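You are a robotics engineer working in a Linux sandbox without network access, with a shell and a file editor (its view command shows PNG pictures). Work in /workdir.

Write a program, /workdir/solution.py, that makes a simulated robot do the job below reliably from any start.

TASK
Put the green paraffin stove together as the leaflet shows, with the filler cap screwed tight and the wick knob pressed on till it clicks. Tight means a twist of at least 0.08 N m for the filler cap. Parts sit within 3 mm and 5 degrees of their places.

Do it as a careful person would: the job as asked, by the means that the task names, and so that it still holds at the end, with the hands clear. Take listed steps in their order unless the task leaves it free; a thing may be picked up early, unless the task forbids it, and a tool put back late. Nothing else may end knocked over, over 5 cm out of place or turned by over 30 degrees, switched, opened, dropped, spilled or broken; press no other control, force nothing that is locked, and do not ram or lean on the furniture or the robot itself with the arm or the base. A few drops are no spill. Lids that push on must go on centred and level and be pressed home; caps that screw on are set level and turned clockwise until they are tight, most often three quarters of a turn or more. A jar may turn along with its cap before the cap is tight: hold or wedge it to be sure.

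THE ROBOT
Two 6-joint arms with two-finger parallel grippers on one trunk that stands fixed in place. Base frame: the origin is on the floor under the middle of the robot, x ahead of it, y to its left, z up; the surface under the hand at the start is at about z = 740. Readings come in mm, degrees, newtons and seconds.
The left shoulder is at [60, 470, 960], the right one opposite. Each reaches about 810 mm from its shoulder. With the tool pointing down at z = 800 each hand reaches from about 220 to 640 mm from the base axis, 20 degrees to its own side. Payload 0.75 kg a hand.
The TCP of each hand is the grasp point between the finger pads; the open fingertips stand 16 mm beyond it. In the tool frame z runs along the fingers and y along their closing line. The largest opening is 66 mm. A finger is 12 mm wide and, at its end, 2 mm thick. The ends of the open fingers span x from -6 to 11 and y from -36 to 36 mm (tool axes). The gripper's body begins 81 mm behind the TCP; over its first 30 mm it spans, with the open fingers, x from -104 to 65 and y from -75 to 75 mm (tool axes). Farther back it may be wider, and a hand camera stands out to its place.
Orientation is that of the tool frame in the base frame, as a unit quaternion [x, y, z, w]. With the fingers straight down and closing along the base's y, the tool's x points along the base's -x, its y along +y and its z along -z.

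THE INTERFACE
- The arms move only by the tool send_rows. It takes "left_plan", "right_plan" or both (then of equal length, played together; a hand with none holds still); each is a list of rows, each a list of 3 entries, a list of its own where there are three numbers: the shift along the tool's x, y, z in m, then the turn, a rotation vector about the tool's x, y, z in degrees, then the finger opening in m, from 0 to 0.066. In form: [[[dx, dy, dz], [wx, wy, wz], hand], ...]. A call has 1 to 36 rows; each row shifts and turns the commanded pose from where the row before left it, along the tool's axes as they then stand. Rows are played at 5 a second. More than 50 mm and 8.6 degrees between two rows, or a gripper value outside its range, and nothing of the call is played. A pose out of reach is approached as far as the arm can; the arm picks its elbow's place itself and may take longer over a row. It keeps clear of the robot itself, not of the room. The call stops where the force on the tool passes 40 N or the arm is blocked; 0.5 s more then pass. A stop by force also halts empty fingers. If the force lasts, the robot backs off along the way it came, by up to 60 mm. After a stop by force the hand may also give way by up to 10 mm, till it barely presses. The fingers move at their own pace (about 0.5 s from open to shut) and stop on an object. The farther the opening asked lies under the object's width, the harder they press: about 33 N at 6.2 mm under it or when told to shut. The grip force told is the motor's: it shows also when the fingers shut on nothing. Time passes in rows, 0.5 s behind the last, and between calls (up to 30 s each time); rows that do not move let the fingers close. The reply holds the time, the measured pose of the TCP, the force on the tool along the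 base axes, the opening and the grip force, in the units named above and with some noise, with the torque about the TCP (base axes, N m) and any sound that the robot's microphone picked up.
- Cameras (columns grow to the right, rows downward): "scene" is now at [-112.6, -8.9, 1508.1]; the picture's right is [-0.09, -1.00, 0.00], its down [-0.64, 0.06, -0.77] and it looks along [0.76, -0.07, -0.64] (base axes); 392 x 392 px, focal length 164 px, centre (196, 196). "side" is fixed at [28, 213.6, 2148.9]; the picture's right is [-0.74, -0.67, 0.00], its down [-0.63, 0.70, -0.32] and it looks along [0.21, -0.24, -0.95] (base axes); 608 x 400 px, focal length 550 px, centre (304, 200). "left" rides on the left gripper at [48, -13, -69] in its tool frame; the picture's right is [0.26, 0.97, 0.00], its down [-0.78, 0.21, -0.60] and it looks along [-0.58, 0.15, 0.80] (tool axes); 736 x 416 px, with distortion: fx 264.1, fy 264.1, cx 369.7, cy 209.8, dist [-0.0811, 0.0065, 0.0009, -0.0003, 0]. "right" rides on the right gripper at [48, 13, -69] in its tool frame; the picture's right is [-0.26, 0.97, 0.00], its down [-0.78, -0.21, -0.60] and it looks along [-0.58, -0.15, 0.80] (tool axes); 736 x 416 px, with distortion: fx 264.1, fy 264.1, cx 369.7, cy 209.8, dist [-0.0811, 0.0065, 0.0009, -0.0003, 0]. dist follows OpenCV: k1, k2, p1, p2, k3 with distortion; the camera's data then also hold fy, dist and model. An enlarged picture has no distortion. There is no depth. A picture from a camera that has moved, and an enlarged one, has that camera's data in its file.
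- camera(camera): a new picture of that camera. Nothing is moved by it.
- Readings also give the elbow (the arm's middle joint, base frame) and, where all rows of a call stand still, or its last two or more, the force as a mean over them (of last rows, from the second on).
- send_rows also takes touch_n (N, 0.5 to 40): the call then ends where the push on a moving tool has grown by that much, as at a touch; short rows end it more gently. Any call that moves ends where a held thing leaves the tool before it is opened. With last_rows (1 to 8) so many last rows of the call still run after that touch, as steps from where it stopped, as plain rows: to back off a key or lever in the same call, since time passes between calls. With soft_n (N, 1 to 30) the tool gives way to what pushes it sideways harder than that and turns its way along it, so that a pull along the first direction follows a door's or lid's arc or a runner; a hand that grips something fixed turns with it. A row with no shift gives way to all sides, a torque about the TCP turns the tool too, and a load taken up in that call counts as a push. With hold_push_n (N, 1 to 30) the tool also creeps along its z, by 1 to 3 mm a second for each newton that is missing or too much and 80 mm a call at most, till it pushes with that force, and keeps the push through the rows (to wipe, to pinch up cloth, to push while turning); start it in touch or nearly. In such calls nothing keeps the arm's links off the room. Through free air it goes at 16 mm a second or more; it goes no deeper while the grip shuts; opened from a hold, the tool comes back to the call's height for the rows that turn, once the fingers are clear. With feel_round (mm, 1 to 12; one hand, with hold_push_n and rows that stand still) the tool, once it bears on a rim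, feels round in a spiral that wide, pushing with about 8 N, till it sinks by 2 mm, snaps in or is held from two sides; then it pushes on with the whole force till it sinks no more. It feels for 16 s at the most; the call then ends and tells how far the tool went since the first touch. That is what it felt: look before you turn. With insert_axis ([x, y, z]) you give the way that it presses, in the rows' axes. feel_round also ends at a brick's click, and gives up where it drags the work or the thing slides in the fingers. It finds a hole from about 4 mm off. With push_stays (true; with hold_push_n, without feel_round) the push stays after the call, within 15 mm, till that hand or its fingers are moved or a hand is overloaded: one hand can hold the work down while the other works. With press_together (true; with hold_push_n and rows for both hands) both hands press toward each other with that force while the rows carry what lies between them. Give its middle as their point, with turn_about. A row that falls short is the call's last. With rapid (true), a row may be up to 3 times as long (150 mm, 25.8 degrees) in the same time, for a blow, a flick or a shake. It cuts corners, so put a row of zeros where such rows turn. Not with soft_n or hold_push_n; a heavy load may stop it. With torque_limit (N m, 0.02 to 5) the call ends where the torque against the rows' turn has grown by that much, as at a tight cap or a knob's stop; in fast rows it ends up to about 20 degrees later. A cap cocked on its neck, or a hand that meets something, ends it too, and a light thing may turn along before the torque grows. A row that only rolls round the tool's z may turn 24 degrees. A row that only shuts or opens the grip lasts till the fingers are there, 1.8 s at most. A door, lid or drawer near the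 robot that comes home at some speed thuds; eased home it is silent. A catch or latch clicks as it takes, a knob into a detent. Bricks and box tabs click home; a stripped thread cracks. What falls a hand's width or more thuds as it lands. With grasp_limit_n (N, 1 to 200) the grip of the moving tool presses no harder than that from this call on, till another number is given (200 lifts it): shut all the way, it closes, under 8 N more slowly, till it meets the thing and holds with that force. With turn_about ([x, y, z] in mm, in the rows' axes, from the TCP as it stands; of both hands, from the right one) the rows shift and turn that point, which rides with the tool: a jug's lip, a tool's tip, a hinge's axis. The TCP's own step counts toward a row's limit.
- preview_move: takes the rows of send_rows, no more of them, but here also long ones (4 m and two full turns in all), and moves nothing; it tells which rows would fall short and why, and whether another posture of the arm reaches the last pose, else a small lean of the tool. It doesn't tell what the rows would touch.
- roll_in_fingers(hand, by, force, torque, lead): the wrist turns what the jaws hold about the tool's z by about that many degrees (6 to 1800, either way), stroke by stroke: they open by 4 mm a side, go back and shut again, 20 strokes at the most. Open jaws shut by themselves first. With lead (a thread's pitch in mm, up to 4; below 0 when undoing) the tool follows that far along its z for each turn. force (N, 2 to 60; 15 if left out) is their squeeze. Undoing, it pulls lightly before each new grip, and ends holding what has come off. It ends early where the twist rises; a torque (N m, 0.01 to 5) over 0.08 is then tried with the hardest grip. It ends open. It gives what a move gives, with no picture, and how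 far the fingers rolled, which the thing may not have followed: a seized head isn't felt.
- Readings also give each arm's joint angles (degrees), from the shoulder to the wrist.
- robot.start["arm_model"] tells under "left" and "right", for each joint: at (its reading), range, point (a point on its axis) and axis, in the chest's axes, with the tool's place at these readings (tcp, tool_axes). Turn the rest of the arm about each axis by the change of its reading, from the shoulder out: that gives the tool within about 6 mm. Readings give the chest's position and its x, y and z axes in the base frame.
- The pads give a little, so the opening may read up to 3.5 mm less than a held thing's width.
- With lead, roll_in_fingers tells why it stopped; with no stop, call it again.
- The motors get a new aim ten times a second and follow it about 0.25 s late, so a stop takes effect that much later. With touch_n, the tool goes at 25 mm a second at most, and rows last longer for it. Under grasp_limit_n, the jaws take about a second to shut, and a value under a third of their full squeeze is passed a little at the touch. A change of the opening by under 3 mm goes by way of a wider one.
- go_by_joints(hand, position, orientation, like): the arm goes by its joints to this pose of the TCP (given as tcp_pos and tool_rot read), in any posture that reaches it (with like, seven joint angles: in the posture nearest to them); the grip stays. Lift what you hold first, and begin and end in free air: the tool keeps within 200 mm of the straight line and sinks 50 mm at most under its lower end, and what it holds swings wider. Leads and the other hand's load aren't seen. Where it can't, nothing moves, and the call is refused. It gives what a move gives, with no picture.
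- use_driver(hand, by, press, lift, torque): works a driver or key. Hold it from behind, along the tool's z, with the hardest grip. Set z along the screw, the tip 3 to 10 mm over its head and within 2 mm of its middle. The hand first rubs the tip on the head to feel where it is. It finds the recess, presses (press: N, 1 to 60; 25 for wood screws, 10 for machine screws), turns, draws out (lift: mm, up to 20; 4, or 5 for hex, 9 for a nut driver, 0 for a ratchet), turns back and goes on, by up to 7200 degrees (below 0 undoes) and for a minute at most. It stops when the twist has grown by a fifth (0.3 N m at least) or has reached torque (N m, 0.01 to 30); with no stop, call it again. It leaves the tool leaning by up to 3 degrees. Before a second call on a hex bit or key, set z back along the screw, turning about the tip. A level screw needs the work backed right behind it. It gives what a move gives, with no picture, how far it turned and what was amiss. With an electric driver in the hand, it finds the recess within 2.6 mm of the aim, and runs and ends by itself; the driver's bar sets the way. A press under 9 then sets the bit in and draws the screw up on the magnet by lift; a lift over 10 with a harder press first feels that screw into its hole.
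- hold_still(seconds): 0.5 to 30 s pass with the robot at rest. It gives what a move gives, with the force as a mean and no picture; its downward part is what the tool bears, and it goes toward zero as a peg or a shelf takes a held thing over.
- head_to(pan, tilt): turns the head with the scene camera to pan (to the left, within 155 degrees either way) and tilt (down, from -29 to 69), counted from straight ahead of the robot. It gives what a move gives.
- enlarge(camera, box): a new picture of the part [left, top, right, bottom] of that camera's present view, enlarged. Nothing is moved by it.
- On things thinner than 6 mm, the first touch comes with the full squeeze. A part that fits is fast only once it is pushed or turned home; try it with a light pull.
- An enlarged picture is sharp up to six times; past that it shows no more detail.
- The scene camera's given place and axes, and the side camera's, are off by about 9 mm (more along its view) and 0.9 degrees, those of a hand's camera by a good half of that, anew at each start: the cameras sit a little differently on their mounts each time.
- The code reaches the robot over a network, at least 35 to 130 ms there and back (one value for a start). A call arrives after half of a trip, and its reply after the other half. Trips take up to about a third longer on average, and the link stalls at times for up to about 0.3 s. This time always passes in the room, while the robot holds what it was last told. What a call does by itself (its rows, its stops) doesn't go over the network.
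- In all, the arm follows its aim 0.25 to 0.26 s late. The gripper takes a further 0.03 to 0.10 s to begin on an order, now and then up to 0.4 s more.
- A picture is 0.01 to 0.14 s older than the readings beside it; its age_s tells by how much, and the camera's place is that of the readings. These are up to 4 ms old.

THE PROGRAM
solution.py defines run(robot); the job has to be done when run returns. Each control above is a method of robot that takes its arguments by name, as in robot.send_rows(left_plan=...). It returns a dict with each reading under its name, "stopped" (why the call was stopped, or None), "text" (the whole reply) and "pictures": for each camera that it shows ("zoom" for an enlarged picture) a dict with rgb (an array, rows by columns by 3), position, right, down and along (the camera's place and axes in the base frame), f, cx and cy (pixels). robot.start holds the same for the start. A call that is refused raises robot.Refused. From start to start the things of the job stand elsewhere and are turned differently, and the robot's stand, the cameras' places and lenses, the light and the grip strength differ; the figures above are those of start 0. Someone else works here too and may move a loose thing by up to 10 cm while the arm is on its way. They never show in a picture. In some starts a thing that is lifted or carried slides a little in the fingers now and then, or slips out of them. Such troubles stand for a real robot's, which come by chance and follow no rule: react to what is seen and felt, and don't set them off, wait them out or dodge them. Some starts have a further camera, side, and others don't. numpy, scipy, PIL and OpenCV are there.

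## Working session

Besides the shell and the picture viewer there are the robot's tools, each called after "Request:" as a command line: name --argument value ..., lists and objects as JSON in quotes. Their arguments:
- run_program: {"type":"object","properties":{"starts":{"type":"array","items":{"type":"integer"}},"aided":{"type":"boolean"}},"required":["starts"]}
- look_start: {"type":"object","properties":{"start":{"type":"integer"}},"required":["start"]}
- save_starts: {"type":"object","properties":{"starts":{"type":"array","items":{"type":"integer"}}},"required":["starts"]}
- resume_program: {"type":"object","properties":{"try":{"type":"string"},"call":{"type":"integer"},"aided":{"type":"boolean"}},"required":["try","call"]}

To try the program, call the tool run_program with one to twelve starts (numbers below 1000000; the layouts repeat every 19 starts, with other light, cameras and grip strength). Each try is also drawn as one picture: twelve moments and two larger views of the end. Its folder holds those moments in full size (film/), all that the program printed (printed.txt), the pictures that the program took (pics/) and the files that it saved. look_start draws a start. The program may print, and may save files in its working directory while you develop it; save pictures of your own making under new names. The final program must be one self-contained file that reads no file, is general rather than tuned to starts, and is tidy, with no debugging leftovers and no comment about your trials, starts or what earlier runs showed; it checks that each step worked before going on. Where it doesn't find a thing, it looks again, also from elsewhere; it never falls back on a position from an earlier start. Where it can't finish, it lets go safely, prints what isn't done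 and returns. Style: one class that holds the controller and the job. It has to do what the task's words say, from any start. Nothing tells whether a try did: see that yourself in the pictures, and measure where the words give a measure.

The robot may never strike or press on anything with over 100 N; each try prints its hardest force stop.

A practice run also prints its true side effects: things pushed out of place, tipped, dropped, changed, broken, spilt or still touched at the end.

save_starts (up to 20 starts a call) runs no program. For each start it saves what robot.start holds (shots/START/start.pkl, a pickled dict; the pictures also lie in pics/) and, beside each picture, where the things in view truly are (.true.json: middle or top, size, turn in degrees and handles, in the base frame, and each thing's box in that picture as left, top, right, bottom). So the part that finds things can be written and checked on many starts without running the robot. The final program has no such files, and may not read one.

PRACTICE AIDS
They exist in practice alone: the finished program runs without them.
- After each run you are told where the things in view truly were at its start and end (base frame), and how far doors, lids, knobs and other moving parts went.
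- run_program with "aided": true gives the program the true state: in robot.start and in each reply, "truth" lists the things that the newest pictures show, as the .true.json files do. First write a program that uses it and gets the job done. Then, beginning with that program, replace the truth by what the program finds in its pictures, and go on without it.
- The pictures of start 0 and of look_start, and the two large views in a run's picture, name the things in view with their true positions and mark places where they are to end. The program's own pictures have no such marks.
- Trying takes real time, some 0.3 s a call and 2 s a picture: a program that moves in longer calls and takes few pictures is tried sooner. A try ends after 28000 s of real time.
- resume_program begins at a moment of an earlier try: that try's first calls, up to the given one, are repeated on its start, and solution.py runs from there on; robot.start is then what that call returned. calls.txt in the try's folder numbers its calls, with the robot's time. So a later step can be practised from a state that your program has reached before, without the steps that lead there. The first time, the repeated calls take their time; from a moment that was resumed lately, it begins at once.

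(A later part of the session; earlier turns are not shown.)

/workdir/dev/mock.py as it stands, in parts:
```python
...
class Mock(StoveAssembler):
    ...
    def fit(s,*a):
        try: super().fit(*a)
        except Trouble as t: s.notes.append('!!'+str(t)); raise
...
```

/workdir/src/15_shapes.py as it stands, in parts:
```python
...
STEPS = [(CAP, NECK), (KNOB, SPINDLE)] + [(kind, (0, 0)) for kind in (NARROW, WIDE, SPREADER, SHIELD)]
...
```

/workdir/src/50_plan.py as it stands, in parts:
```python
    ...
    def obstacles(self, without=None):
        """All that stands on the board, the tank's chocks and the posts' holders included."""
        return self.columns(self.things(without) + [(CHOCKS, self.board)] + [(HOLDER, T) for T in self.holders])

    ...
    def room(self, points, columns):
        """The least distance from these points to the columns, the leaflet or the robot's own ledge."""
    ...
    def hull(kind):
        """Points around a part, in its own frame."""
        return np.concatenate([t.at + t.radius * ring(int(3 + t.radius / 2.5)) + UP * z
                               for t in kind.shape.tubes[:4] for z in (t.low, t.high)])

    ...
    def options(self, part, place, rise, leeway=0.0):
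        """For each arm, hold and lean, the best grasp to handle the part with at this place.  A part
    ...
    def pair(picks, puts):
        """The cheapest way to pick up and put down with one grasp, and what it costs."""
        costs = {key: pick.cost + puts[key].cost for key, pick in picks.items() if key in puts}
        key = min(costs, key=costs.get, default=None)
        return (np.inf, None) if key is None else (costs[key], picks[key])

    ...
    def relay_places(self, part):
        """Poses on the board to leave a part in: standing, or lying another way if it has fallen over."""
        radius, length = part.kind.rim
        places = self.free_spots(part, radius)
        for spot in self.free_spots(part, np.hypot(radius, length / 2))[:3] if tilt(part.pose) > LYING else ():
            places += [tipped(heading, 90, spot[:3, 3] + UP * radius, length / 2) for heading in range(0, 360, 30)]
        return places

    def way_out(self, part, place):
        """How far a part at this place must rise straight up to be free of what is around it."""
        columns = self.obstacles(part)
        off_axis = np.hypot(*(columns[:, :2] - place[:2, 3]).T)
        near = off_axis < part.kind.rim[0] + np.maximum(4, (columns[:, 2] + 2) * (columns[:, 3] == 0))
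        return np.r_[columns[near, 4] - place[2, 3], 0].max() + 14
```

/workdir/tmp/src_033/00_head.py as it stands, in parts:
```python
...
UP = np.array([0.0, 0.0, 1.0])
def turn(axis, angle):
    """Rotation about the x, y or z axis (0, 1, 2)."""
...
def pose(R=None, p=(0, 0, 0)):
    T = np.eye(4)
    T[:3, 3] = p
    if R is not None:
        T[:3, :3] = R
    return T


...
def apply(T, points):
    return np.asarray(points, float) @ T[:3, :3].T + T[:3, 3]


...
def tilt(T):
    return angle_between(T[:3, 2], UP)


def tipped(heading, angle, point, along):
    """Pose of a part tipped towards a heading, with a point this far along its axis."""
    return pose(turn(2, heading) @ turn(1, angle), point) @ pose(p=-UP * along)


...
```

```bash
cd /workdir; cat src/70_handle.py; cat dev/mk.sh dev/e7.py dev/e12.py dev/res.py dev/mock.py dev/mock_fall.py
```

```text
    # -------------------------------------------------------------- picking up

    def opening_at(self, kind, T, columns):
        """The opening that leaves most room, to the part and to its neighbours, at this pose."""
        def room(gap):
            return min(gap / 2, self.room(apply(T, self.finger_points(kind.width + gap)), columns))
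        return kind.width + max(np.linspace(kind.gap, min(kind.gap, NARROW_GAP), 5), key=room)

    def top_of(self, part):
        return self.columns([(part.kind.shape, part.pose)])[:, 4].max()

    def resight(self, arm, part, spread, reach, just_seen=False):
        """Measures a part afresh, from where the hand is; one that was just seen may be hidden now."""
        view = self.close_up(arm, part, 6 + reach)
        fit = self.measure(part, view, part.pose, spread, reach)
        if just_seen and fit.count < 25:
            return view
        if fit.support < 0.55:
            fit = max([fit] + self.search(part, view, SHIFTS @ part.pose, spread),
                      key=lambda other: other.support - 0.1 * (other is not fit))
        if fit.support < 0.4 or fit.count < 25:
            self.lose(part)
            raise Trouble("the %s is no longer where it was seen" % part.kind.name)
        part.pose = fit.pose
        return view

    def check_ends(self, part, view):
        """Checks, by the bore at one of its ends, that the cap or the knob lies the way round it is thought to."""
        other = part.pose @ pose(turn(1, 180), UP * part.kind.rim[1])
        slant = angle_between(part.pose[:3, 2], view.pose[:3, 3] - part.pose[:3, 3])
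        T = other if slant < 90 else part.pose
        bore = self.refine(solid(part.kind.shape.tubes[1:], 0), T, [view], T, [0.5] * 6, (1, 0.6), self.things(part))
        if abs(slant - 90) > 20 and bore.count > 15 and (bore.support > 0.5) == (slant < 90):
            part.pose = other
            raise Trouble("the %s lies the other way round" % part.kind.name)

    def seize(self, part, way):
        """Comes down on a part, looking again on the way, and shuts the fingers on it."""
        arm, hold, kind, columns = way.arm, way.grasp, part.kind, self.obstacles()
        T = part.pose @ hold
        over, slanted = self.top_of(part) + 8 - apply(T, PAD)[2], tilt(T) < 173
        start = self.reach(arm, T @ pose(p=(0, 0, -20 * slanted)))
        for rise in over + (15 if slanted else 35) + np.arange(0, 100, 15):
            hover = self.raised(arm, start, rise)[-1]
            if self.clearance(arm, self.tool(arm, hover), columns) > 15:
                break
        self.travel(arm, hover)
        doubt = 0.6 if tilt(part.pose) < 1.5 else 2
        view = self.resight(arm, part, [3, 3, 2 * doubt, doubt, doubt, 3], 4)
        if kind in FASTENED:
            self.check_ends(part, view)
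        T = part.pose @ hold
        self.set_fingers(arm, self.opening_at(kind, T, self.obstacles(part)))
        self.glide(arm, lifted(T, over + 4), 20)
        self.settle(arm, lifted(T, over), within=1.5, heights=(-4, 6))
        self.glide(arm, lifted(T, 4), 7)
        self.resight(arm, part, [1.2, 1.2, 1, 0.4, 0.4, 1], 2, just_seen=True)
        self.settle(arm, part.pose @ hold)
        if np.abs(self.miss(arm, part.pose @ hold)).max() > 5:
            raise Trouble("the fingers don't get to the %s" % kind.name)
        arm.grip = inverse(self.tool(arm)) @ part.pose
        arm.grip[1, 3] -= apply(arm.grip @ hold, PAD)[1]
        self.set_fingers(arm, 0, grasp_limit_n=200)
        arm.held, arm.match, part.in_holder, self.clicked = part, 0.9, False, False
        self.check_width(arm)

    def pick(self, part, way):
        self.failed_grasps.append(part.pose @ way.grasp)
        self.seize(part, way)
        self.glide(way.arm, lifted(self.tool(way.arm), self.way_out(part, part.pose)), 9)
        self.check_grip(way.arm)
        self.failed_grasps.pop()

    def grips(self, arm):
        """Whether the fingers stand as far apart as the held part is wide."""
        return -5 < self.reply[arm.name + "_gripper_width"] - arm.held.kind.width < 3 \
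            and self.reply[arm.name + "_gripper_width"] > 1.2

    def check_width(self, arm):
        if not self.grips(arm):
            raise Trouble("the %s isn't in the fingers" % arm.held.kind.name)

    def measure_held(self, part, view, grip, expected):
        """Fits a held part; if it matches worse than expected, also as if it had slid."""
        spread = [1, 1, 1.5, 2, 2, 1]
        first = self.measure(part, view, view.tool @ grip, spread, 3)
        if first.support > expected - 0.06:
            return first
        return max([first] + self.search(part, view, view.tool @ SLIDES @ grip, spread),
                   key=lambda fit: fit.support * fit.count / (fit.count + 10) - 0.03 * (fit is not first)
                   - 0.01 * min(np.linalg.norm((fit.pose - first.pose)[:3, 3]), 11))

    def check_grip(self, arm):
        """Measures how the held part lies in the fingers."""
        self.check_width(arm)
        view = self.close_up(arm, arm.held, 12)
        fit = self.measure_held(arm.held, view, arm.grip, arm.match)
        if fit.support < 0.35:
            raise Trouble("the %s isn't to be seen in the fingers" % arm.held.kind.name)
        arm.grip, arm.match = inverse(view.tool) @ fit.pose, max(fit.support, 0.6)

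    # ------------------------------------------------------------ putting down

    def move_tank(self, T):
        """Notes a new pose of the tank, and of what is fitted to it."""
        for part in self.parts:
            if part.seated and part.pose is not None:
                part.pose = T @ inverse(self.tank) @ part.pose
        self.tank = T

    def see_tank(self, arm):
        """The tank's pose as this hand sees it from here, or as last seen if it is hidden."""
        view = self.snap(arm, apply(self.tank, np.r_[ring(12) * 108 + UP * 52, ring(12) * 85 + UP * 90]))
        screens = self.things(TANK_SHAPE)
        fit = self.refine(TANK_SHAPE, self.tank, [view], self.tank, [1.5, 1.5, 0.8, 0.2, 0.2, 1.2],
                          (4, 3, 2, 1.2, 0.7, 0.5), screens)
        if fit.count < 60:
            return self.tank
        if fit.support < 0.5:
            starts = [self.tank @ pose(turn(2, yaw)) for yaw in range(-24, 25, 6)]
            found = max((self.refine(TANK_SHAPE, T, [view], T, [8, 8, 0.8, 0.2, 0.2, 4],
                                     (9, 6, 4, 3, 2, 1.2, 0.7, 0.5), screens) for T in starts),
                        key=lambda fit: fit.support)
            if found.support < 0.6:
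                return self.tank
            self.move_tank(found.pose)
            return found.pose
        x, y, _, _, _, yaw = difference(self.tank, fit.pose)
        self.move_tank(self.tank @ pose(turn(2, yaw), (x / 2, y / 2, 0)))
        return fit.pose

    def best_spin(self, arm, place):
        """The turn about its axis at which the held part is best put in a place; None if there is none."""
        part, best = arm.held, (np.inf, None)
        rise, columns = self.way_out(part, place), self.obstacles(part)
        for spin in (pose(turn(2, a)) for a in range(0, 360, 120 if part.kind is SUPPORT else 6)):
            T = place @ spin @ inverse(arm.grip)
            cost = self.strain(arm, part.kind, T, rise, columns, 3)
            if cost < np.inf and part.kind is CAP:
                cost += arm.side * self.reach(arm, T)[5] / 10
            if cost < best[0]:
                best = (cost, spin)
        return best[1]

    def carry(self, arm, place):
        """Brings the held part over a place; returns its turn about its axis there."""
        spin = self.best_spin(arm, place)
        if spin is None:
            raise Trouble("the %s can't be set down as it is held" % arm.held.kind.name)
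        over = self.reach(arm, lifted(place @ spin @ inverse(arm.grip), self.way_out(arm.held, place)))
        self.travel(arm, self.raised(arm, over, 10)[-1])
        self.check_grip(arm)
        return spin

    def sink(self, arm, T, push=2.5):
        """Lowers the tool to T and a little against it, or against what stops it before."""
        start, last = self.tool(arm), self.joints(arm)
        height = above = first = self.miss(arm, T, arm.grip[:3, 3])[1]
        while height > -push and above - height < push + 1:
            height = max(height - 4.5, -push)
            goal = self.reach(arm, lifted(start, height - first))
            self.turn_joints(arm, goal - last, 2)
            last, above = goal, self.miss(arm, T, arm.grip[:3, 3])[1]

    def bear_down(self, arm, force):
        """Adds so much to the held part's push straight down, by bending the soft joints."""
        J = self.jacobian(arm, self.joints(arm), arm.grip[:3, 3])
        self.turn_joints(arm, np.degrees(-force * J[2]) / 1000 / JOINT_STIFFNESS, 3)

    def descend(self, arm, T, until, stride):
        """Steps down towards T, keeping over it, till so far above it; False if something stops that."""
        foot = arm.grip[:3, 3]
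        above, descent, owed = self.miss(arm, T, foot)[1], stride, 0.0
        for _ in range(14):
            if above < until or owed > 5 + stride:
                break
            self.step_to(arm, lifted(T, above - stride), foot, sparing=descent > 0.4 * stride)
            descent = above - self.miss(arm, T, foot)[1]
            above, owed = above - descent, max(owed + stride - max(descent, 0), 0)
        return above < until

    def enter(self, arm, T):
        """Eases the held part into the mouth of its guide, a post well down it; False if it is stopped."""
        kind = arm.held.kind
        self.settle(arm, lifted(T, kind.entry + 2.2), arm.grip[:3, 3], 0.4, (-1.6, 1.2))
        return self.descend(arm, T, kind.entry - 2, 1.8) and (kind is not POST or self.descend(arm, T, 4, 3.2))

    def drive_home(self, arm, place):
        """Pushes the held part down its guide, the knob till it clicks; False if it sticks."""
        knob, height, stalls = arm.held.kind is KNOB, np.inf, 0
        self.sink(arm, place @ inverse(arm.grip))
        while not (knob and self.clicked):
            self.check_grip(arm)
            before, height = height, (self.place_of(arm.held) - place)[2, 3]
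            stalls += before - height < (0.7 if knob else 3)
            if stalls == (5 if knob else 2) or height < 2.6 and not knob:
                return height < 2.6
            self.bear_down(arm, 3.5)
        return True

    def see_seat(self, arm, seat):
        """Where the held part is to go, by a new picture."""
        place = self.see_tank(arm) @ seat
        if arm.held.kind is SPREADER:
            sleeve = next(part for part in self.parts if part.kind is NARROW)
            fit = self.measure(sleeve, self.close_up(arm, sleeve), sleeve.pose, [1.2, 1.2, 0.8, 0.3, 0.3, 1], 2)
            if fit.support > 0.4:
                place[:2, 3] = apply(fit.pose, UP * NARROW.rim[1])[:2]
        return place

    def insert(self, arm, seat):
        """Lowers the held part onto a seat of the tank, trying a little aside if it won't go in."""
        entry, arm.held.goal = arm.held.kind.entry, seat
        seat = seat @ self.carry(arm, self.tank @ seat)
        T = self.see_seat(arm, seat) @ inverse(arm.grip)
        if self.miss(arm, T)[1] > entry + 35:
            self.glide(arm, lifted(T, entry + 14), 14, arm.grip[:3, 3])
            self.check_grip(arm)
            T = self.see_seat(arm, seat) @ inverse(arm.grip)
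        for shift in np.r_[np.zeros((2, 3)), 0.9 * ring(4), 1.8 * ring(4, 45)]:
            T = pose(p=shift) @ T
            self.glide(arm, lifted(T, entry + 8), 14, arm.grip[:3, 3])
            self.step_to(arm, lifted(T, entry + 4), arm.grip[:3, 3])
            if self.enter(arm, T) and self.drive_home(arm, T @ arm.grip):
                return
            self.relax(arm)
            self.glide(arm, lifted(self.tool(arm), entry + 10 - self.miss(arm, T, arm.grip[:3, 3])[1]), 9)
            self.check_grip(arm)
            T = self.see_seat(arm, seat) @ inverse(arm.grip)
        raise Trouble("the %s won't go in" % arm.held.kind.name)

    def set_down(self, arm, spot):
        T = spot @ self.carry(arm, spot) @ inverse(arm.grip)
        self.glide(arm, lifted(T, 8), 14, arm.grip[:3, 3])
        self.step_to(arm, lifted(T, 3), arm.grip[:3, 3])
        self.sink(arm, T)
        self.let_go(arm)

    def relax(self, arm):
        """Takes the push off the joints, so that the hand stays put when it opens."""
        q = self.joints(arm)
        forward, width = self.lags(arm, q)
        arm.slack = np.full(6, 0.5)
        self.play(arm, [q - forward - width / 2], rest=0)

    def release(self, arm):
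        part, T = arm.held, self.tool(arm)
        part.pose = T @ arm.grip
        self.relax(arm)
        self.set_fingers(arm, self.opening_at(part.kind, T, self.obstacles(part)))
        arm.held = None

    def let_go(self, arm):
        """Opens the fingers and lifts them off the part."""
        part, T = arm.held, self.tool(arm)
        self.release(arm)
        self.glide(arm, lifted(T, self.top_of(part) + 10 - apply(T, PAD)[2]), 8)
        self.follow(arm, self.raised(arm, self.joints(arm), 30)[1:])
        self.set_fingers(arm, FULL_OPENING)
#!/bin/bash
cd /workdir; cat src/[0-8]*.py dev/dev_tail.py "$@" > solution.py; python3 -c "import ast;ast.parse(open('solution.py').read())"
def run(robot):
    key=np.array([v for a in('left','right') for v in robot.start['pictures'][a]['position']])
    n=next((n for n,p in PRESETS.items() if np.abs(key-p['key']).max()<0.5),None)
    s=DevBase(robot); s.log('preset',n)
    try:
        if n is None: s.setup()
        else: s.preset(PRESETS[n])
        s.drawing=1; s.verbose=1
        for step in range(10):
            if not s.mount(step): print('FAILED',step); break
        s.travel(s.active,PARKED)
    except Exception: print(traceback.format_exc()[-700:]); s.log(traceback.format_exc())
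    s.dump()
def run(robot):
    s=DevBase(robot,STATE); s.drawing=1; s.verbose=1
    try:
        for a in s.arms: s.anchor(a)
        s.active=s.arms[0]; s.travel(s.active,PARKED)
        for a in s.arms: s.set_fingers(a,FULL_OPENING)
        s.lose(s.parts[1])
        for step in (1,2): print(s.mount(step))
        s.travel(s.active,PARKED)
    except Exception: print(traceback.format_exc()[-700:]); s.log(traceback.format_exc())
    s.dump()
# usage: res.py run mark exp.py  -> builds solution.py with the state embedded, prints the call number
import sys,pickle,base64,subprocess,zlib
run,mark,exp=sys.argv[1:4]
n,st=pickle.load(open('/workdir/runs/%s/marks.pkl'%run,'rb'))[mark]; n-=run.startswith('010')
open('/workdir/tmp/state.py','w').write("import zlib\nSTATE=pickle.loads(zlib.decompress(base64.b64decode(%r)))\nMARK=%r; CALL=%d\n"%(base64.b64encode(zlib.compress(pickle.dumps(st))),mark,n))
subprocess.run(['/workdir/dev/mk.sh','tmp/state.py',exp]); print('call',n)
# kinematic dry run of the job on the 19 layouts: no physics, no pictures
import sys,pickle,json,glob,time,traceback
exec(open('/workdir/dev/ld.py').read())
class FakeRobot:
    Refused=ZeroDivisionError
    def __init__(s,start): s.start=start
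class Mock(StoveAssembler):
    def __init__(s,n):
        st=pickle.load(open('/workdir/shots/%d/start.pkl'%n,'rb')); s.q={}; super().__init__(FakeRobot(st)); s.reply=dict(st,text='click'); s.t=0; s.calls=0; s.pics=0; s.notes=[]
        tr={}
        for f in glob.glob('/workdir/shots/%d/pics/*.true.json'%n):
            d=json.load(open(f))
            for t in (d if isinstance(d,list) else d['things']): tr[t['name'],tuple(t['centre'])]=t
        tk=next(t for t in tr.values() if t['name']=='stove tank'); s.tank=s.board=pose(p=[*tk['centre'][:2],752])
        for t in tr.values():
            if t['name'] in TRUE and TRUE[t['name']] is not POST:
                p=next(p for p in s.parts if p.kind is TRUE[t['name']]); p.pose=pose(turn(2,t['yaw']+(90 if p.kind is SUPPORT else 0)),[*t['centre'][:2],752])
        for p,x in zip([p for p in s.parts if p.kind is POST],(-95,-40,15)): p.pose=s.tank@pose(p=(x,-315,0)); s.holders.append(p.pose)
        for p in s.parts:
            if p.pose is None: p.pose=s.free_spots(p,p.kind.rim[0])[-1]; s.notes.append('invented '+p.kind.name)
        for a in s.arms: s.q[a.name]=PARKED.copy(); a.command=PARKED.copy()
        s.active=s.arms[0]; s.turned=0
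    def joints(s,arm): return s.q[arm.name] if arm.name in s.q else super().joints(arm)
    def lags(s,arm,q): return np.zeros(6),np.zeros(6)
    def play(s,arm,commands,rest=1,**o):
        P=[s.forward(arm,q) for q in [arm.command]+list(commands)]
        rows=sum(int(max(np.linalg.norm(d[:3])/48,np.linalg.norm(d[3:])/(8.4 if d[:5].any() else 23)))+1 for d in (difference(A,B).round(7) for A,B in zip(P,P[1:])))+rest
        s.t+=0.2*rows+0.6; s.calls+=1
        if len(commands): arm.command=commands[-1]; s.q[arm.name]=commands[-1].copy()
        s.reply.update({arm.name+'_gripper_width':max(arm.opening,s.width-1 if hasattr(s,'width') else 0),arm.name+'_ft_torque':[0,0,0.3*(s.turned>900)],arm.name+'_force':0,arm.name+'_grasp_force':0})
    def anchor(s,arm): pass
    def follow(s,arm,path,rest=1):
        col=s.obstacles(arm.held); c=[s.clearance(arm,s.tool(arm,q),col) for q in [s.joints(arm)]+path]; m=min(c)-min(c[0],c[-1],26)
        if m<-4: s.notes.append('<<tight %.0f>>'%m)
        super().follow(arm,path,rest)
    def snap(s,arm,points=None): s.pics+=1; s.t+=0.3; return Record(tool=s.tool(arm),pose=s.tool(arm)@arm.mount,arm=arm)
    def measure(s,part,view,guess,spread,reach=3): return Record(pose=guess,support=0.9,count=100)
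    def refine(s,shape,T,*a,**k): return Record(pose=T,support=0.7,count=100)
    def sink(s,arm,T,push=0): return super().sink(arm,T,0.01)
    def bear_down(s,arm,f): s.t+=1.2; s.clicked=True
    GRIP=LIMIT=1
    def roll(s,arm,angle,rows,*a,**k):
        s.turned+=max(angle,0)
        if angle>0 and arm.held is not None: arm.grip=pose(p=(0,0,angle*6.2/900))@arm.grip
        return super().roll(arm,angle,rows,*a,**k)
    def pick(s,part,way):
        s.width=part.kind.width; s.notes.append('%s:%s%d/%.0f'%(part.kind.name.split()[-1][:4] if 'sleeve' not in part.kind.name else part.kind.name[:4],way.arm.name[0],way.lean,way.cost)); super().pick(part,way)
    def enter(s,arm,T):
        s.notes[-1]+='(e%.0f)'%s.reach(arm,lifted(T,arm.held.kind.entry+8))[2]; return super().enter(arm,T)
    def set_down(s,arm,spot): s.notes[-1]+='*'; super().set_down(arm,spot)
    def log(s,*a):
        if a[0] in('TROUBLE','FAILED'): s.notes.append('!!'+str(a[1]))
    def fit(s,*a):
        try: super().fit(*a)
        except Trouble as t: s.notes.append('!!'+str(t)); raise
if __name__=='__main__':
  import io,contextlib
  for n in [int(a) for a in sys.argv[1:]] or range(19):
    t0=time.time(); s=Mock(n)
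    with contextlib.redirect_stdout(io.StringIO()):
        for s.step in range(10):
            if not s.mount(s.step): s.notes.append('FAILED'); break
    print(n,s.tank[:2,3],'%.0fs %dcalls %dpics cpu%.0f'%(s.t,s.calls,s.pics,time.time()-t0),' '.join(s.notes),flush=True)
__name__='x'; exec(open('/workdir/dev/mock.py').read())
import io,contextlib
rng=np.random.default_rng(int(sys.argv[1]))
for k in range(int(sys.argv[2])):
    n=int(rng.integers(19)); s=Mock(n); step=int(rng.choice([1,2,3,2,3,6,7,8])); t0=time.time()
    for i in range(step):
        p=s.parts[i]; p.pose=s.tank@pose(p=(*STEPS[i][1],p.kind.seat)); p.seated=True
    p=s.parts[step]; r,L=p.kind.rim; p.in_holder=False
    while 1:
        xy=rng.uniform([-140,-345],[180,345]); T=tipped(rng.uniform(0,360),90,apply(s.board,[*xy,r]),L/2)
        if s.room(apply(T,np.r_[s.hull(p.kind),s.hull(p.kind)/2+UP*L/4]),s.obstacles(p))>1: break
    p.pose=T@pose(turn(2,rng.uniform(0,360)))
    for o in s.parts[step+1:]:
        if o.kind is p.kind: o.seated=True
    seat=pose(p=(*STEPS[step][1],p.kind.seat))
    try: s.fit(p.kind,seat); ok='ok'
    except Trouble: ok='FAIL'
    print(n,ok,p.kind.name,(s.tank[:2,3]+xy).round(),'h%.0f'%np.degrees(np.arctan2(T[1,2],T[0,2])),'cpu%.0f'%(time.time()-t0),' '.join(s.notes),flush=True)
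```

```bash
cd /workdir; sed -i 's/(bore.support > 0.5) == (slant < 90)/(bore.support > 0.3) == (slant < 90)/' src/70_handle.py; cat dev/ld.py dev/dev_tail.py; ls runs | tail -30; ls runs/033_start410; cat runs/033_start410/printed.txt | head -60
```

```text
import pickle,sys,glob,numpy as np,cv2
sys.path.insert(0,'/workdir/dev')
from mont import mont
src=''.join(open(f).read() for f in sorted(glob.glob('/workdir/src/[0-8]*.py')))
exec(src)
np.set_printoptions(precision=2,suppress=True,linewidth=170)
S=StoveAssembler.__new__(StoveAssembler)
def load(run,name='dump.pkl'):
    d=pickle.load(open('/workdir/runs/%s/%s'%(run,name),'rb')); vs=[]
    for v in d['views']:
        im=(v['image'] if v['image'].ndim==3 else cv2.imdecode(v['image'],1)).astype('f4')
        r=Record(**v); r.image=im; r.green=(im[...,1]-im[...,0])/(im.sum(2)+40); r.size=np.array(im.shape[1::-1]); r.arm=Record(name=v['arm'],side=-1 if v['arm']=='left' else 1,mount=d['mounts'][v['arm']]); r.clear=None
        vs.append(r)
    return d,vs
def overlay(view,items,gain=1,rad=1):
    im=np.clip(view.image*gain,0,255).astype('u1').copy()
    for shape,T,col in items:
        p,_=S.outline(shape,T,view)
        for u in S.pixels(view,p,T): cv2.circle(im,tuple(int(v*16) for v in u),int(16*rad),col,-1,cv2.LINE_AA,4)
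    return im
KINDS=dict(CAP=CAP,KNOB=KNOB,NARROW=NARROW,WIDE=WIDE,SPREADER=SPREADER,SHIELD=SHIELD,POST=POST,SUPPORT=SUPPORT)
SHAPES=dict({k:v.shape for k,v in KINDS.items()},TANK=TANK_SHAPE)
TRUE={'filler cap':CAP,'wick knob':KNOB,'narrow burner sleeve':NARROW,'wide burner sleeve':WIDE,'flame spreader':SPREADER,'heat shield':SHIELD,'stove post':POST,'pot support':SUPPORT}

# ---- development aids
import pickle, time, traceback, base64, os
np.set_printoptions(precision=2, suppress=True, linewidth=170)
KINDS=dict(CAP=CAP,KNOB=KNOB,NARROW=NARROW,WIDE=WIDE,SPREADER=SPREADER,SHIELD=SHIELD,POST=POST,SUPPORT=SUPPORT)
TRUE={'filler cap':CAP,'wick knob':KNOB,'narrow burner sleeve':NARROW,'wide burner sleeve':WIDE,'flame spreader':SPREADER,'heat shield':SHIELD,'stove post':POST,'pot support':SUPPORT}
class Counted:
    def __init__(s,robot,n=0): s.r=robot; s.calls=n; s.start=dict(robot.start); s.Refused=robot.Refused
    def __getattr__(s,k):
        def f(**a):
            r=getattr(s.r,k)(**a); s.calls+=1
            extra=[l for l in r['text'].split('\n') if l.strip() and not l.startswith(('left','right','time_s','chest','head pan','stops so far'))]
            if r.get('heard') and k!='send_rows' and hasattr(s,'logf'): print('[%d] SAID'%s.calls,k,'heard',r['heard'],file=s.logf,flush=True)
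            if extra and k not in('enlarge','camera','head_to','go_by_joints') and hasattr(s,'logf'): print('[%d] SAID'%s.calls,k,[l[:130] for l in extra],file=s.logf,flush=True)
            return r
        return f
class DevBase(StoveAssembler):
    def __init__(s, robot, state=None):
        s.views=[]; s.k=0; s.step=-1; s.inner=0; s.drawing=0; s.verbose=0; s.truth=robot.start.get('truth'); s.trace=[]; s.logf=open('log.txt','w'); print('wall',time.strftime('%X'),file=s.logf); s.t0=time.time(); s.marks={}
        robot=Counted(robot,CALL if state else 0); robot.logf=s.logf
        if state:
            robot.start=dict(robot.hold_still(seconds=0.5),arm_model=state['arm_model'],pictures=state['pictures'])
        super().__init__(robot)
        if state: s.restore(state)
    def log(s,*a):
        print('[%d %.0f]'%(s.robot.calls,s.reply['time_s']),*a,file=s.logf,flush=True)
    KEYS=('tank','board','model','rough_tank','holders','clicked')
    def state(s):
        st={k:v for k,v in s.__dict__.items() if k in s.KEYS}
        st['arms']=[{k:v for k,v in a.__dict__.items() if k not in('lens','held')} for a in s.arms]
        st['held']=[None if a.held is None else [p is a.held for p in s.parts].index(True) for a in s.arms]
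        st['parts']=[{k:v for k,v in p.__dict__.items() if k!='kind'} for p in s.parts]
        st['active']=None if s.active is None else int(s.active is s.arms[1])
        st['arm_model']=s.robot.start['arm_model']
        st['pictures']={k:dict(v,rgb=np.zeros(v['rgb'].shape[:2]+(0,),'u1')) for k,v in s.robot.start['pictures'].items()}
        return st
    def restore(s,st):
        for k in s.KEYS:
            if k in st: setattr(s,k,st[k])
        if s.board is None: s.board=s.tank
        for p,d in zip(s.parts,st['parts']): p.__dict__.update(d)
        for a,d,h in zip(s.arms,st['arms'],st['held']): a.__dict__.update(d); a.held=None if h is None else s.parts[h]
        s.active=None if st['active'] is None else s.arms[st['active']]
    def mark(s,name):
        while name in s.marks: name+='x'
        s.marks[name]=(s.robot.calls,pickle.loads(pickle.dumps(s.state()))); pickle.dump(s.marks,open('marks.pkl','wb')); s.log('MARK',name,'real %.0f'%(time.time()-s.t0))
    def snap(s, arm, points=None):
        v=super().snap(arm, points); v.n=s.robot.calls; v.raw=np.clip(v.image+.5,0,255).astype('u1'); s.views.append(dict(image=v.raw,f=v.f,centre=v.centre,pose=v.pose,tool=v.tool,q=v.q,arm=arm.name,opening=v.opening,n=v.n,tag=None,fits=[])); v.rec=s.views[-1]; return v
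    def play(s,arm,commands,rest=1,**o):
        try: super().play(arm,commands,rest,**o)
        finally:
            R=s.reply; s.trace.append(dict(n=s.robot.calls,t=R['time_s'],arm=arm.name,cmd=arm.command,q=s.joints(arm),tool=s.tool(arm),F=R[arm.name+'_force'],M=R[arm.name+'_ft_torque'],w=R[arm.name+'_gripper_width'],g=R[arm.name+'_grasp_force'],rows=len(commands)))
    def step_to(s,arm,T,point=PAD,*a,**k):
        super().step_to(arm,T,point,*a,**k); t=s.trace[-1]; t['goal']=T; t['point']=point; t['miss']=apply(s.tool(arm),point)-apply(T,point)
        if s.verbose: s.log('  step miss',t['miss'],'lag',t['q']-t['cmd'])
    def sink(s,arm,T,*a,**k):
        foot=arm.grip[:3,3]; m0=apply(s.tool(arm),foot)-apply(T,foot); super().sink(arm,T,*a,**k)
        s.log('SINK from',m0,'to',apply(s.tool(arm),foot)-apply(T,foot),'F',s.reply[arm.name+'_force'])
    def quiet(s,f,*a):
        s.inner+=1
        try: return f(*a)
        finally: s.inner-=1
    def measure(s,part,v,prior,spread,reach=3.0):
        fit=s.quiet(super().measure,part,v,prior,spread,reach); return s.draw(fit,part.kind.shape,v,prior,spread,reach,s.things(part))
    def measure_held(s,part,v,grip,expected):
        fit=s.quiet(super().measure_held,part,v,grip,expected); return s.draw(fit,part.kind.shape,v,v.tool@grip,'held',expected,s.things(part))
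    def refine(s,shape,T,v,prior,spread,reaches,screens=()):
        fit=super().refine(shape,T,v,prior,spread,reaches,screens)
        return s.draw(fit,shape,v[0],prior,spread,reaches,screens)
    def search(s,*a): return s.quiet(super().search,*a)
    def confirm(s,*a): return s.quiet(super().confirm,*a)
    def draw(s,fit,shape,v,prior,spread,reaches,screens):
        if s.drawing and not s.inner:
            name=next((k for k,x in KINDS.items() if x.shape is shape),'TANK' if shape is TANK_SHAPE else 'other')
            pv=pose(p=shape.pivot); d=difference(prior@pv,fit.pose@pv)
            s.log('held' if isinstance(spread,str) else 'fit',name,'pic',v.n,'sup %.2f/%d'%(fit.support,fit.count),'d',d.round(1),'tilt %.1f'%angle_between(fit.pose[:3,2],UP))
            v.rec['fits'].append(dict(name=name,prior=prior,pose=fit.pose,spread=spread,reaches=reaches,screens=[(next((k for k,x in KINDS.items() if x.shape is sh),'TANK'),S) for sh,S in screens]))
            im=v.raw.copy(); p,_=s.outline(shape,fit.pose,v,screens)
            for u in s.pixels(v,p,fit.pose): cv2.circle(im,tuple(int(x*16) for x in u),16,(255,0,255),-1,cv2.LINE_AA,4)
            cv2.putText(im,'%d %s %.2f'%(v.n,name,fit.support),(4,30),0,0.6,(255,255,0)); cv2.imwrite('o%04d_%s.jpg'%(v.n,name),im[...,::-1])
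        return fit
    def dump(s):
        keep=[dict(v,image=cv2.imencode('.png',v['image'])[1]) for v in s.views if v['tag'] or v['fits']]
        pickle.dump(dict(views=keep,tank=s.tank,board=s.board,model=getattr(s,'model',None),mounts={a.name:a.mount for a in s.arms},trace=s.trace,truth=s.truth),open('dump.pkl','wb'))
    def calibrate(s):
        super().calibrate(); s.log('cal',s.tank[:3,3],np.linalg.norm(s.misfits(s.model),axis=1).round(1)); s.log(s.model[4:].reshape(2,18).round(1)); s.mark('cal')
    def setup(s):
        for a in s.arms:
            s.anchor(a); s.follow(a,s.sweep(a,[s.joints(a),PARKED]))
        s.find_tank(); s.calibrate()
    def pick(s,part,way):
        s.log('PICK',part.kind.name,way.arm.name,apply(way.grasp,PAD),way.lean,"cant %.0f"%np.degrees(np.arcsin(way.grasp[2,1])),'at',part.pose[:3,3],'tilt %.0f cost %.0f'%(tilt(part.pose),way.cost)); super().pick(part,way); a=way.arm
        s.log('picked width',s.reply[a.name+'_gripper_width'],s.reply[a.name+'_grasp_force'],'grip',a.grip[:3,3]); s.mark('held%d'%s.step)
    def set_down(s,arm,spot): s.log('RELAY',spot[:3,3],spot[:3,2]); super().set_down(arm,spot)
    def view_field(s,*a):
        v=super().view_field(*a); v.rec['tag']=('survey',); return v
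    def locate(s,part,views,thorough):
        s.dbg=[]; s.quiet(super().locate,part,views,thorough); s.log('LOCATE',part.kind.name,thorough,len(views),*((None,) if part.pose is None else (part.pose[:3,3],part.pose[:3,2])),' '.join('%.2f+%.2f'%(m,f.support) for m,f in s.dbg))
    def find_parts(s):
        first='survey' not in s.marks and s.step<=0; r=super().find_parts()
        if first: s.mark('survey')
        return r
    def bear_down(s,arm,force):
        super().bear_down(arm,force); s.log('  bear',force,'foot',apply(inverse(s.tank)@s.tool(arm),arm.grip[:3,3]),'F',s.reply[arm.name+'_force'])
    def preset(s,st):
        for a in s.arms:
            s.anchor(a); s.follow(a,s.sweep(a,[s.joints(a),PARKED]))
        s.rough_tank,s.model=st['rough_tank'],st['model']; s.set_model(s.model); s.active=s.arms[1]
        for p,d in zip(s.parts,st['parts']): p.pose=d['pose']
        s.holders=[p.pose for p in s.parts if p.kind is POST and p.pose is not None]
    def enter(s,arm,T):
        r=super().enter(arm,T); s.log('ENTER',r,apply(s.tool(arm),arm.grip[:3,3])-apply(T,arm.grip[:3,3]),'tilt %.1f'%angle_between((s.tool(arm)@arm.grip)[:3,2],UP)); return r
    def drive_home(s,arm,place):
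        r=super().drive_home(arm,place); s.log('HOME',r,'clicked',s.clicked,s.place_of(arm.held)[:3,3]-place[:3,3]); return r
    def roll(s,arm,angle,pace,**o):
        r=super().roll(arm,angle,pace,**o); s.log('  roll %.0f'%angle,'q6 %.1f'%s.joints(arm)[5],'Mz',r,'w',s.reply[arm.name+'_gripper_width'],'z %.1f'%apply(inverse(s.tank)@s.tool(arm),arm.grip[:3,3])[2]); return r
    def stroke(s,arm):
        r=super().stroke(arm); s.log('STROKE',r is not None,r); return r
    def inspect(s,arm,part,seat):
        try: super().inspect(arm,part,seat)
        finally:
            if part.pose is not None: s.log('INSPECT',part.kind.name,(inverse(s.tank@seat)@part.pose)[:3,3],'tilt %.1f'%angle_between(part.pose[:3,2],UP))
    def mount(s,step):
        s.step=step; s.mark('part%d'%step); r=super().mount(step); s.log('MOUNTED',step,r); return r
    def fit(s,kind,seat):
        try: super().fit(kind,seat)
        except Trouble as t: s.log('TROUBLE',t); raise
    def back_off(s,*a):
        try: super().back_off(*a)
        except Trouble as t: s.log('TROUBLE in back_off',t); raise
029_start300
029_start301
029_start302
029_start303
029_start304
029_start305
029_start306
029_start307
029_start308
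029_start309
029_start310
029_start311
030_start201
030_start206
030_start310
030_start45
031_start310
032_start310
033_start400
033_start401
033_start402
033_start403
033_start404
033_start405
033_start406
033_start407
033_start408
033_start409
033_start410
033_start411
calls.txt
film
film.png
pics
printed.txt
solution.py
filler cap: the right arm was stopped: stopped in row 28 (right hand): the held thing left the tool; the commanded pose is now the measured one
filler cap: the filler cap won't go in
filler cap: the filler cap won't go in
filler cap: the filler cap won't go in
filler cap: the filler cap won't go in
filler cap: the filler cap won't go in
filler cap: the filler cap won't go in
filler cap: the filler cap won't go in
Not fitted: filler cap, wick knob, narrow sleeve, wide sleeve, flame spreader, heat shield, post, post, post, pot support
```

```bash
cd /workdir; sed -i 's/^    def sink(s,arm,T,push=0)/    def check_ends(s,part,view): pass\n    def sink(s,arm,T,push=0)/' dev/mock.py
cat > dev/mock_flip.py <<'E'
__name__='x'; exec(open('/workdir/dev/mock.py').read())
import io,contextlib
rng=np.random.default_rng(int(sys.argv[1]))
for k in range(int(sys.argv[2])):
    n=int(rng.integers(19)); s=Mock(n); step=int(rng.choice([0,1])); t0=time.time()
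    for i in range(step):
        p=s.parts[i]; p.pose=s.tank@pose(p=(*STEPS[i][1],p.kind.seat)); p.seated=True
    p=s.parts[step]; r,L=p.kind.rim; p.in_holder=False
    while 1:
        xy=rng.uniform([-140,-345],[180,345]); T=tipped(rng.uniform(0,360),180,apply(s.board,[*xy,L]),0)
        if s.room(apply(T,np.r_[s.hull(p.kind),s.hull(p.kind)/2+UP*L/4]),s.obstacles(p))>1: break
    p.pose=T@pose(turn(2,rng.uniform(0,360)))
    seat=pose(p=(*STEPS[step][1],p.kind.seat))
    with contextlib.redirect_stdout(io.StringIO()):
      try: s.fit(p.kind,seat); ok='ok'
      except Trouble: ok='FAIL'
    print(n,ok,p.kind.name,(s.tank[:2,3]+xy).round(),'cpu%.0f'%(time.time()-t0),' '.join(s.notes),flush=True)
E
nproc; for i in 1 2 3 4; do (OMP_NUM_THREADS=1 timeout 500 python3 dev/mock_flip.py $i 5 > tmp/flip$i.txt 2>&1 &) ; done; sleep 120; cat tmp/flip?.txt; sed -n 95,112p runs/033_start410/calls.txt | cut -c1-200
```

```text
2
8 ok wick knob [ 589. -126.] cpu67 knob:r145/49* knob:r-45/24(e55)
16 FAIL filler cap [600.  57.] cpu25 !!no arm can take the filler cap to its place
95 224.4 s go_by_joints
96 225.8 s send_rows
97 226.9 s send_rows
98 228.3 s send_rows
99 229.5 s send_rows
100 230.7 s send_rows
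101 235.3 s send_rows
102 237.4 s send_rows
103 237.4 s enlarge
104 243.1 s send_rows
105 243.1 s enlarge
106 249.0 s send_rows
107 249.1 s enlarge
108 250.5 s send_rows
109 251.5 s send_rows
110 252.7 s send_rows
111 253.4 s send_rows
112 254.2 s send_rows
```

```bash
cd /workdir; sleep 240; cat tmp/flip?.txt
```

```text
8 ok wick knob [ 589. -126.] cpu67 knob:r145/49* knob:r-45/24(e55)
16 FAIL filler cap [600.  57.] cpu25 !!no arm can take the filler cap to its place
16 ok wick knob [507.   3.] cpu40 knob:r140/31* knob:r-45/18(e62)
2 FAIL filler cap [490. 502.] cpu131 !!no arm can take the filler cap to its place
5 ok wick knob [ 374. -114.] cpu49 knob:r140/16* knob:r-45/18(e56)
15 FAIL filler cap [431. 337.] cpu126 !!no arm can take the filler cap to its place
15 FAIL wick knob [473. 237.] cpu129 !!no arm can take the wick knob to its place
17 ok wick knob [533.  -5.] cpu71 knob:r145/39* knob:r-50/18(e71)
10 ok wick knob [668. 144.] cpu28 knob:l-130/28* knob:r-55/20(e56)
15 FAIL filler cap [411. 328.] cpu125 !!no arm can take the filler cap to its place
6 FAIL filler cap [ 438. -215.] cpu140 !!no arm can take the filler cap to its place
8 ok filler cap [285. 447.] cpu48 cap:l140/14* cap:r-40/27* cap:l0/10(e93)
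13 FAIL wick knob [391. 426.] cpu130 !!no arm can take the wick knob to its place
1 FAIL filler cap [423. 219.] cpu142 !!no arm can take the filler cap to its place
13 FAIL wick knob [632. -52.] cpu56 !!no arm can take the wick knob to its place
```

```bash
cd /workdir; pkill -f mock_flip; cat > tmp/f1.py <<'E'
__name__='x'; exec(open('/workdir/dev/mock.py').read())
for n,step,xy in ((15,0,(411,328)),(6,0,(438,-215)),(16,0,(600,57)),(13,1,(391,426))):
    s=Mock(n); p=s.parts[step]; r,L=p.kind.rim
    p.pose=tipped(0,180,[*xy,752+L],0)
    print(n,s.tank[:3,3]); t0=time.time()
    picks=s.options(p,p.pose,s.way_out(p,p.pose)); print('picks',[(k[0][0],k[2],round(v.cost)) for k,v in picks.items()],time.time()-t0)
    pl=s.relay_places(p); seat=pl[0]; puts=s.options(p,seat,s.way_out(p,seat)); print('puts',[(k[0][0],k[2],round(v.cost)) for k,v in puts.items()])
    for place in pl:
        if tilt(place)<10: continue
        there=s.options(p,place,25); a,b=s.pair(picks,there),s.pair(there,puts)
        if min(a[0],b[0])<np.inf: print('  ',place[:3,3].round(),place[:2,2].round(1),'%.0f %.0f'%(a[0],b[0]))
    print(time.time()-t0)
E
OMP_NUM_THREADS=1 python3 tmp/f1.py
```

```text
15 [475. 120. 752.]
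picks [('l', -175, 9), ('l', -170, 23), ('l', -165, 13), ('l', -160, 13), ('l', -155, 13), ('l', -150, 14), ('l', -145, 17), ('l', -140, 19), ('l', -135, 22), ('l', -130, 27), ('l', 140, 14), ('l', 145, 10), ('l', 150, 8), ('l', 155, 6), ('l', 160, 5), ('l', 165, 5), ('l', 170, 4), ('l', 175, 4)] 0.8396170139312744
puts [('l', -30, 16), ('l', -25, 11), ('l', -20, 9), ('l', -15, 8), ('l', -10, 7), ('l', -5, 5), ('l', 0, 4), ('l', 5, 4), ('l', 10, 5), ('l', 15, 5), ('l', 20, 6), ('l', 25, 9), ('l', 30, 12), ('l', 35, 14), ('l', 40, 17), ('l', 45, 20), ('l', 50, 26), ('r', -30, 17), ('r', -25, 11), ('r', -20, 9), ('r', -15, 7), ('r', -10, 6), ('r', -5, 6), ('r', 0, 4), ('r', 5, 5), ('r', 10, 6), ('r', 15, 7), ('r', 20, 7), ('r', 25, 9), ('r', 30, 11), ('r', 35, 13), ('r', 40, 16), ('r', 45, 19), ('r', 50, 25)]
   [342.  13. 767.] [1. 0.] 37 inf
   [343.   9. 767.] [0.9 0.5] 41 inf
   [343.  16. 767.] [ 0.9 -0.5] 44 inf
   [390. -11. 767.] [1. 0.] 39 inf
   [404. -15. 767.] [-0.9  0.5] inf 49
   [405. -11. 767.] [-1.  0.] inf 44
   [391.  -8. 767.] [ 0.9 -0.5] 59 inf
   [342.  61. 767.] [1. 0.] 38 inf
   [343.  57. 767.] [0.9 0.5] 36 inf
   [346.  54. 767.] [0.5 0.9] 50 inf
   [353.  67. 767.] [-0.5 -0.9] inf 47
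   [350.  68. 767.] [-0. -1.] inf 50
4.836626768112183
6 [425.  20. 752.]
picks [('r', -175, 5), ('r', -170, 7), ('r', -165, 11), ('r', -160, 13), ('r', -155, 13), ('r', -150, 13), ('r', -145, 14), ('r', -140, 17), ('r', -135, 19), ('r', -130, 24), ('r', -125, 52), ('r', 140, 18), ('r', 145, 13), ('r', 150, 12), ('r', 155, 10), ('r', 160, 9), ('r', 165, 10), ('r', 170, 10), ('r', 175, 9)] 0.7821521759033203
puts [('l', -10, 9), ('l', -5, 7), ('l', 0, 8), ('l', 5, 7), ('l', 10, 7), ('l', 15, 8), ('l', 20, 9), ('l', 25, 12), ('l', 30, 21), ('r', -10, 10), ('r', -5, 7), ('r', 0, 8), ('r', 5, 7), ('r', 10, 6), ('r', 15, 7), ('r', 20, 9), ('r', 25, 11), ('r', 30, 21)]
   [300. -47. 767.] [0. 1.] 51 inf
   [ 300. -107.  767.] [0. 1.] 76 inf
   [ 303. -106.  767.] [-0.5  0.9] 41 inf
   [ 306. -103.  767.] [-0.9  0.5] 81 inf
5.147204637527466
16 [475. 120. 752.]
picks [] 0.30434727668762207
puts [('l', -30, 18), ('l', -25, 10), ('l', -20, 8), ('l', -15, 7), ('l', -10, 6), ('l', -5, 4), ('l', 0, 3), ('l', 5, 4), ('l', 10, 4), ('l', 15, 5), ('l', 20, 6), ('l', 25, 8), ('l', 30, 11), ('l', 35, 13), ('l', 40, 16), ('l', 45, 19), ('l', 50, 25), ('r', -40, 19), ('r', -35, 13), ('r', -30, 12), ('r', -25, 10), ('r', -20, 8), ('r', -15, 7), ('r', -10, 6), ('r', -5, 4), ('r', 0, 3), ('r', 5, 4), ('r', 10, 4), ('r', 15, 5), ('r', 20, 5), ('r', 25, 7), ('r', 30, 11), ('r', 35, 13), ('r', 40, 16), ('r', 45, 19), ('r', 50, 25)]
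   [356.  -3. 767.] [-0.9  0.5] inf 51
   [357.   1. 767.] [-1.  0.] inf 43
   [356.   4. 767.] [-0.9 -0.5] inf 46
   [350.   8. 767.] [-0. -1.] inf 46
   [346.   7. 767.] [ 0.5 -0.9] inf 41
   [343.   4. 767.] [ 0.9 -0.5] inf 70
   [356. -51. 767.] [-0.9  0.5] inf 42
   [357. -47. 767.] [-1.  0.] inf 43
   [346. -41. 767.] [ 0.5 -0.9] inf 49
   [343. -44. 767.] [ 0.9 -0.5] inf 40
   [404. -39. 767.] [-0.9  0.5] inf 42
   [405. -35. 767.] [-1.  0.] inf 41
   [404. -32. 767.] [-0.9 -0.5] inf 50
   [398. -28. 767.] [-0. -1.] inf 64
   [394. -29. 767.] [ 0.5 -0.9] inf 45
4.420675277709961
13 [475. 170. 752.]
picks [('l', -175, 5), ('l', -170, 7), ('l', -165, 8), ('l', -160, 9), ('l', -155, 10), ('l', -150, 11), ('l', -145, 13), ('l', -140, 16), ('l', -135, 19), ('l', -130, 24), ('l', -125, 43), ('l', 140, 13), ('l', 145, 9), ('l', 150, 7), ('l', 155, 6), ('l', 160, 5), ('l', 165, 5), ('l', 170, 4), ('l', 175, 4)] 0.8587634563446045
puts [('l', -40, 34), ('l', -35, 20), ('l', -30, 14), ('l', -25, 10), ('l', -20, 8), ('l', -15, 7), ('l', -10, 6), ('l', -5, 4), ('l', 0, 3), ('l', 5, 4), ('l', 10, 4), ('l', 15, 5), ('l', 20, 5), ('l', 25, 6), ('l', 30, 11), ('l', 35, 13), ('l', 40, 16), ('l', 45, 19), ('l', 50, 24), ('l', 55, 38), ('r', -40, 21), ('r', -35, 15), ('r', -30, 11), ('r', -25, 9), ('r', -20, 8), ('r', -15, 7), ('r', -10, 6), ('r', -5, 4), ('r', 0, 3), ('r', 5, 4), ('r', 10, 4), ('r', 15, 5), ('r', 20, 5), ('r', 25, 7), ('r', 30, 11), ('r', 35, 13), ('r', 40, 16), ('r', 45, 19), ('r', 50, 24), ('r', 55, 38)]
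   [339.   1. 764.] [1. 0.] 37 inf
   [340.  -4. 764.] [0.9 0.5] 44 inf
   [356.  -4. 764.] [-0.9  0.5] inf 62
   [358.   1. 764.] [-1.  0.] inf 45
   [356.   6. 764.] [-0.9 -0.5] inf 49
   [343.   9. 764.] [ 0.5 -0.9] inf 58
   [340.   6. 764.] [ 0.9 -0.5] 41 inf
   [387.   1. 764.] [1. 0.] 37 inf
   [388.  -4. 764.] [0.9 0.5] 52 inf
   [404.  -4. 764.] [-0.9  0.5] inf 46
   [406.   1. 764.] [-1.  0.] inf 41
   [404.   6. 764.] [-0.9 -0.5] inf 46
   [388.   6. 764.] [ 0.9 -0.5] 42 inf
   [339. -47. 764.] [1. 0.] 36 inf
   [343. -55. 764.] [0.5 0.9] inf 57
   [348. -56. 764.] [0. 1.] inf 60
   [353. -55. 764.] [-0.5  0.9] inf 58
   [356. -52. 764.] [-0.9  0.5] inf 44
   [358. -47. 764.] [-1.  0.] inf 46
   [353. -39. 764.] [-0.5 -0.9] 36 inf
   [348. -37. 764.] [-0. -1.] 39 inf
   [340. -42. 764.] [ 0.9 -0.5] 39 inf
5.022684574127197
```

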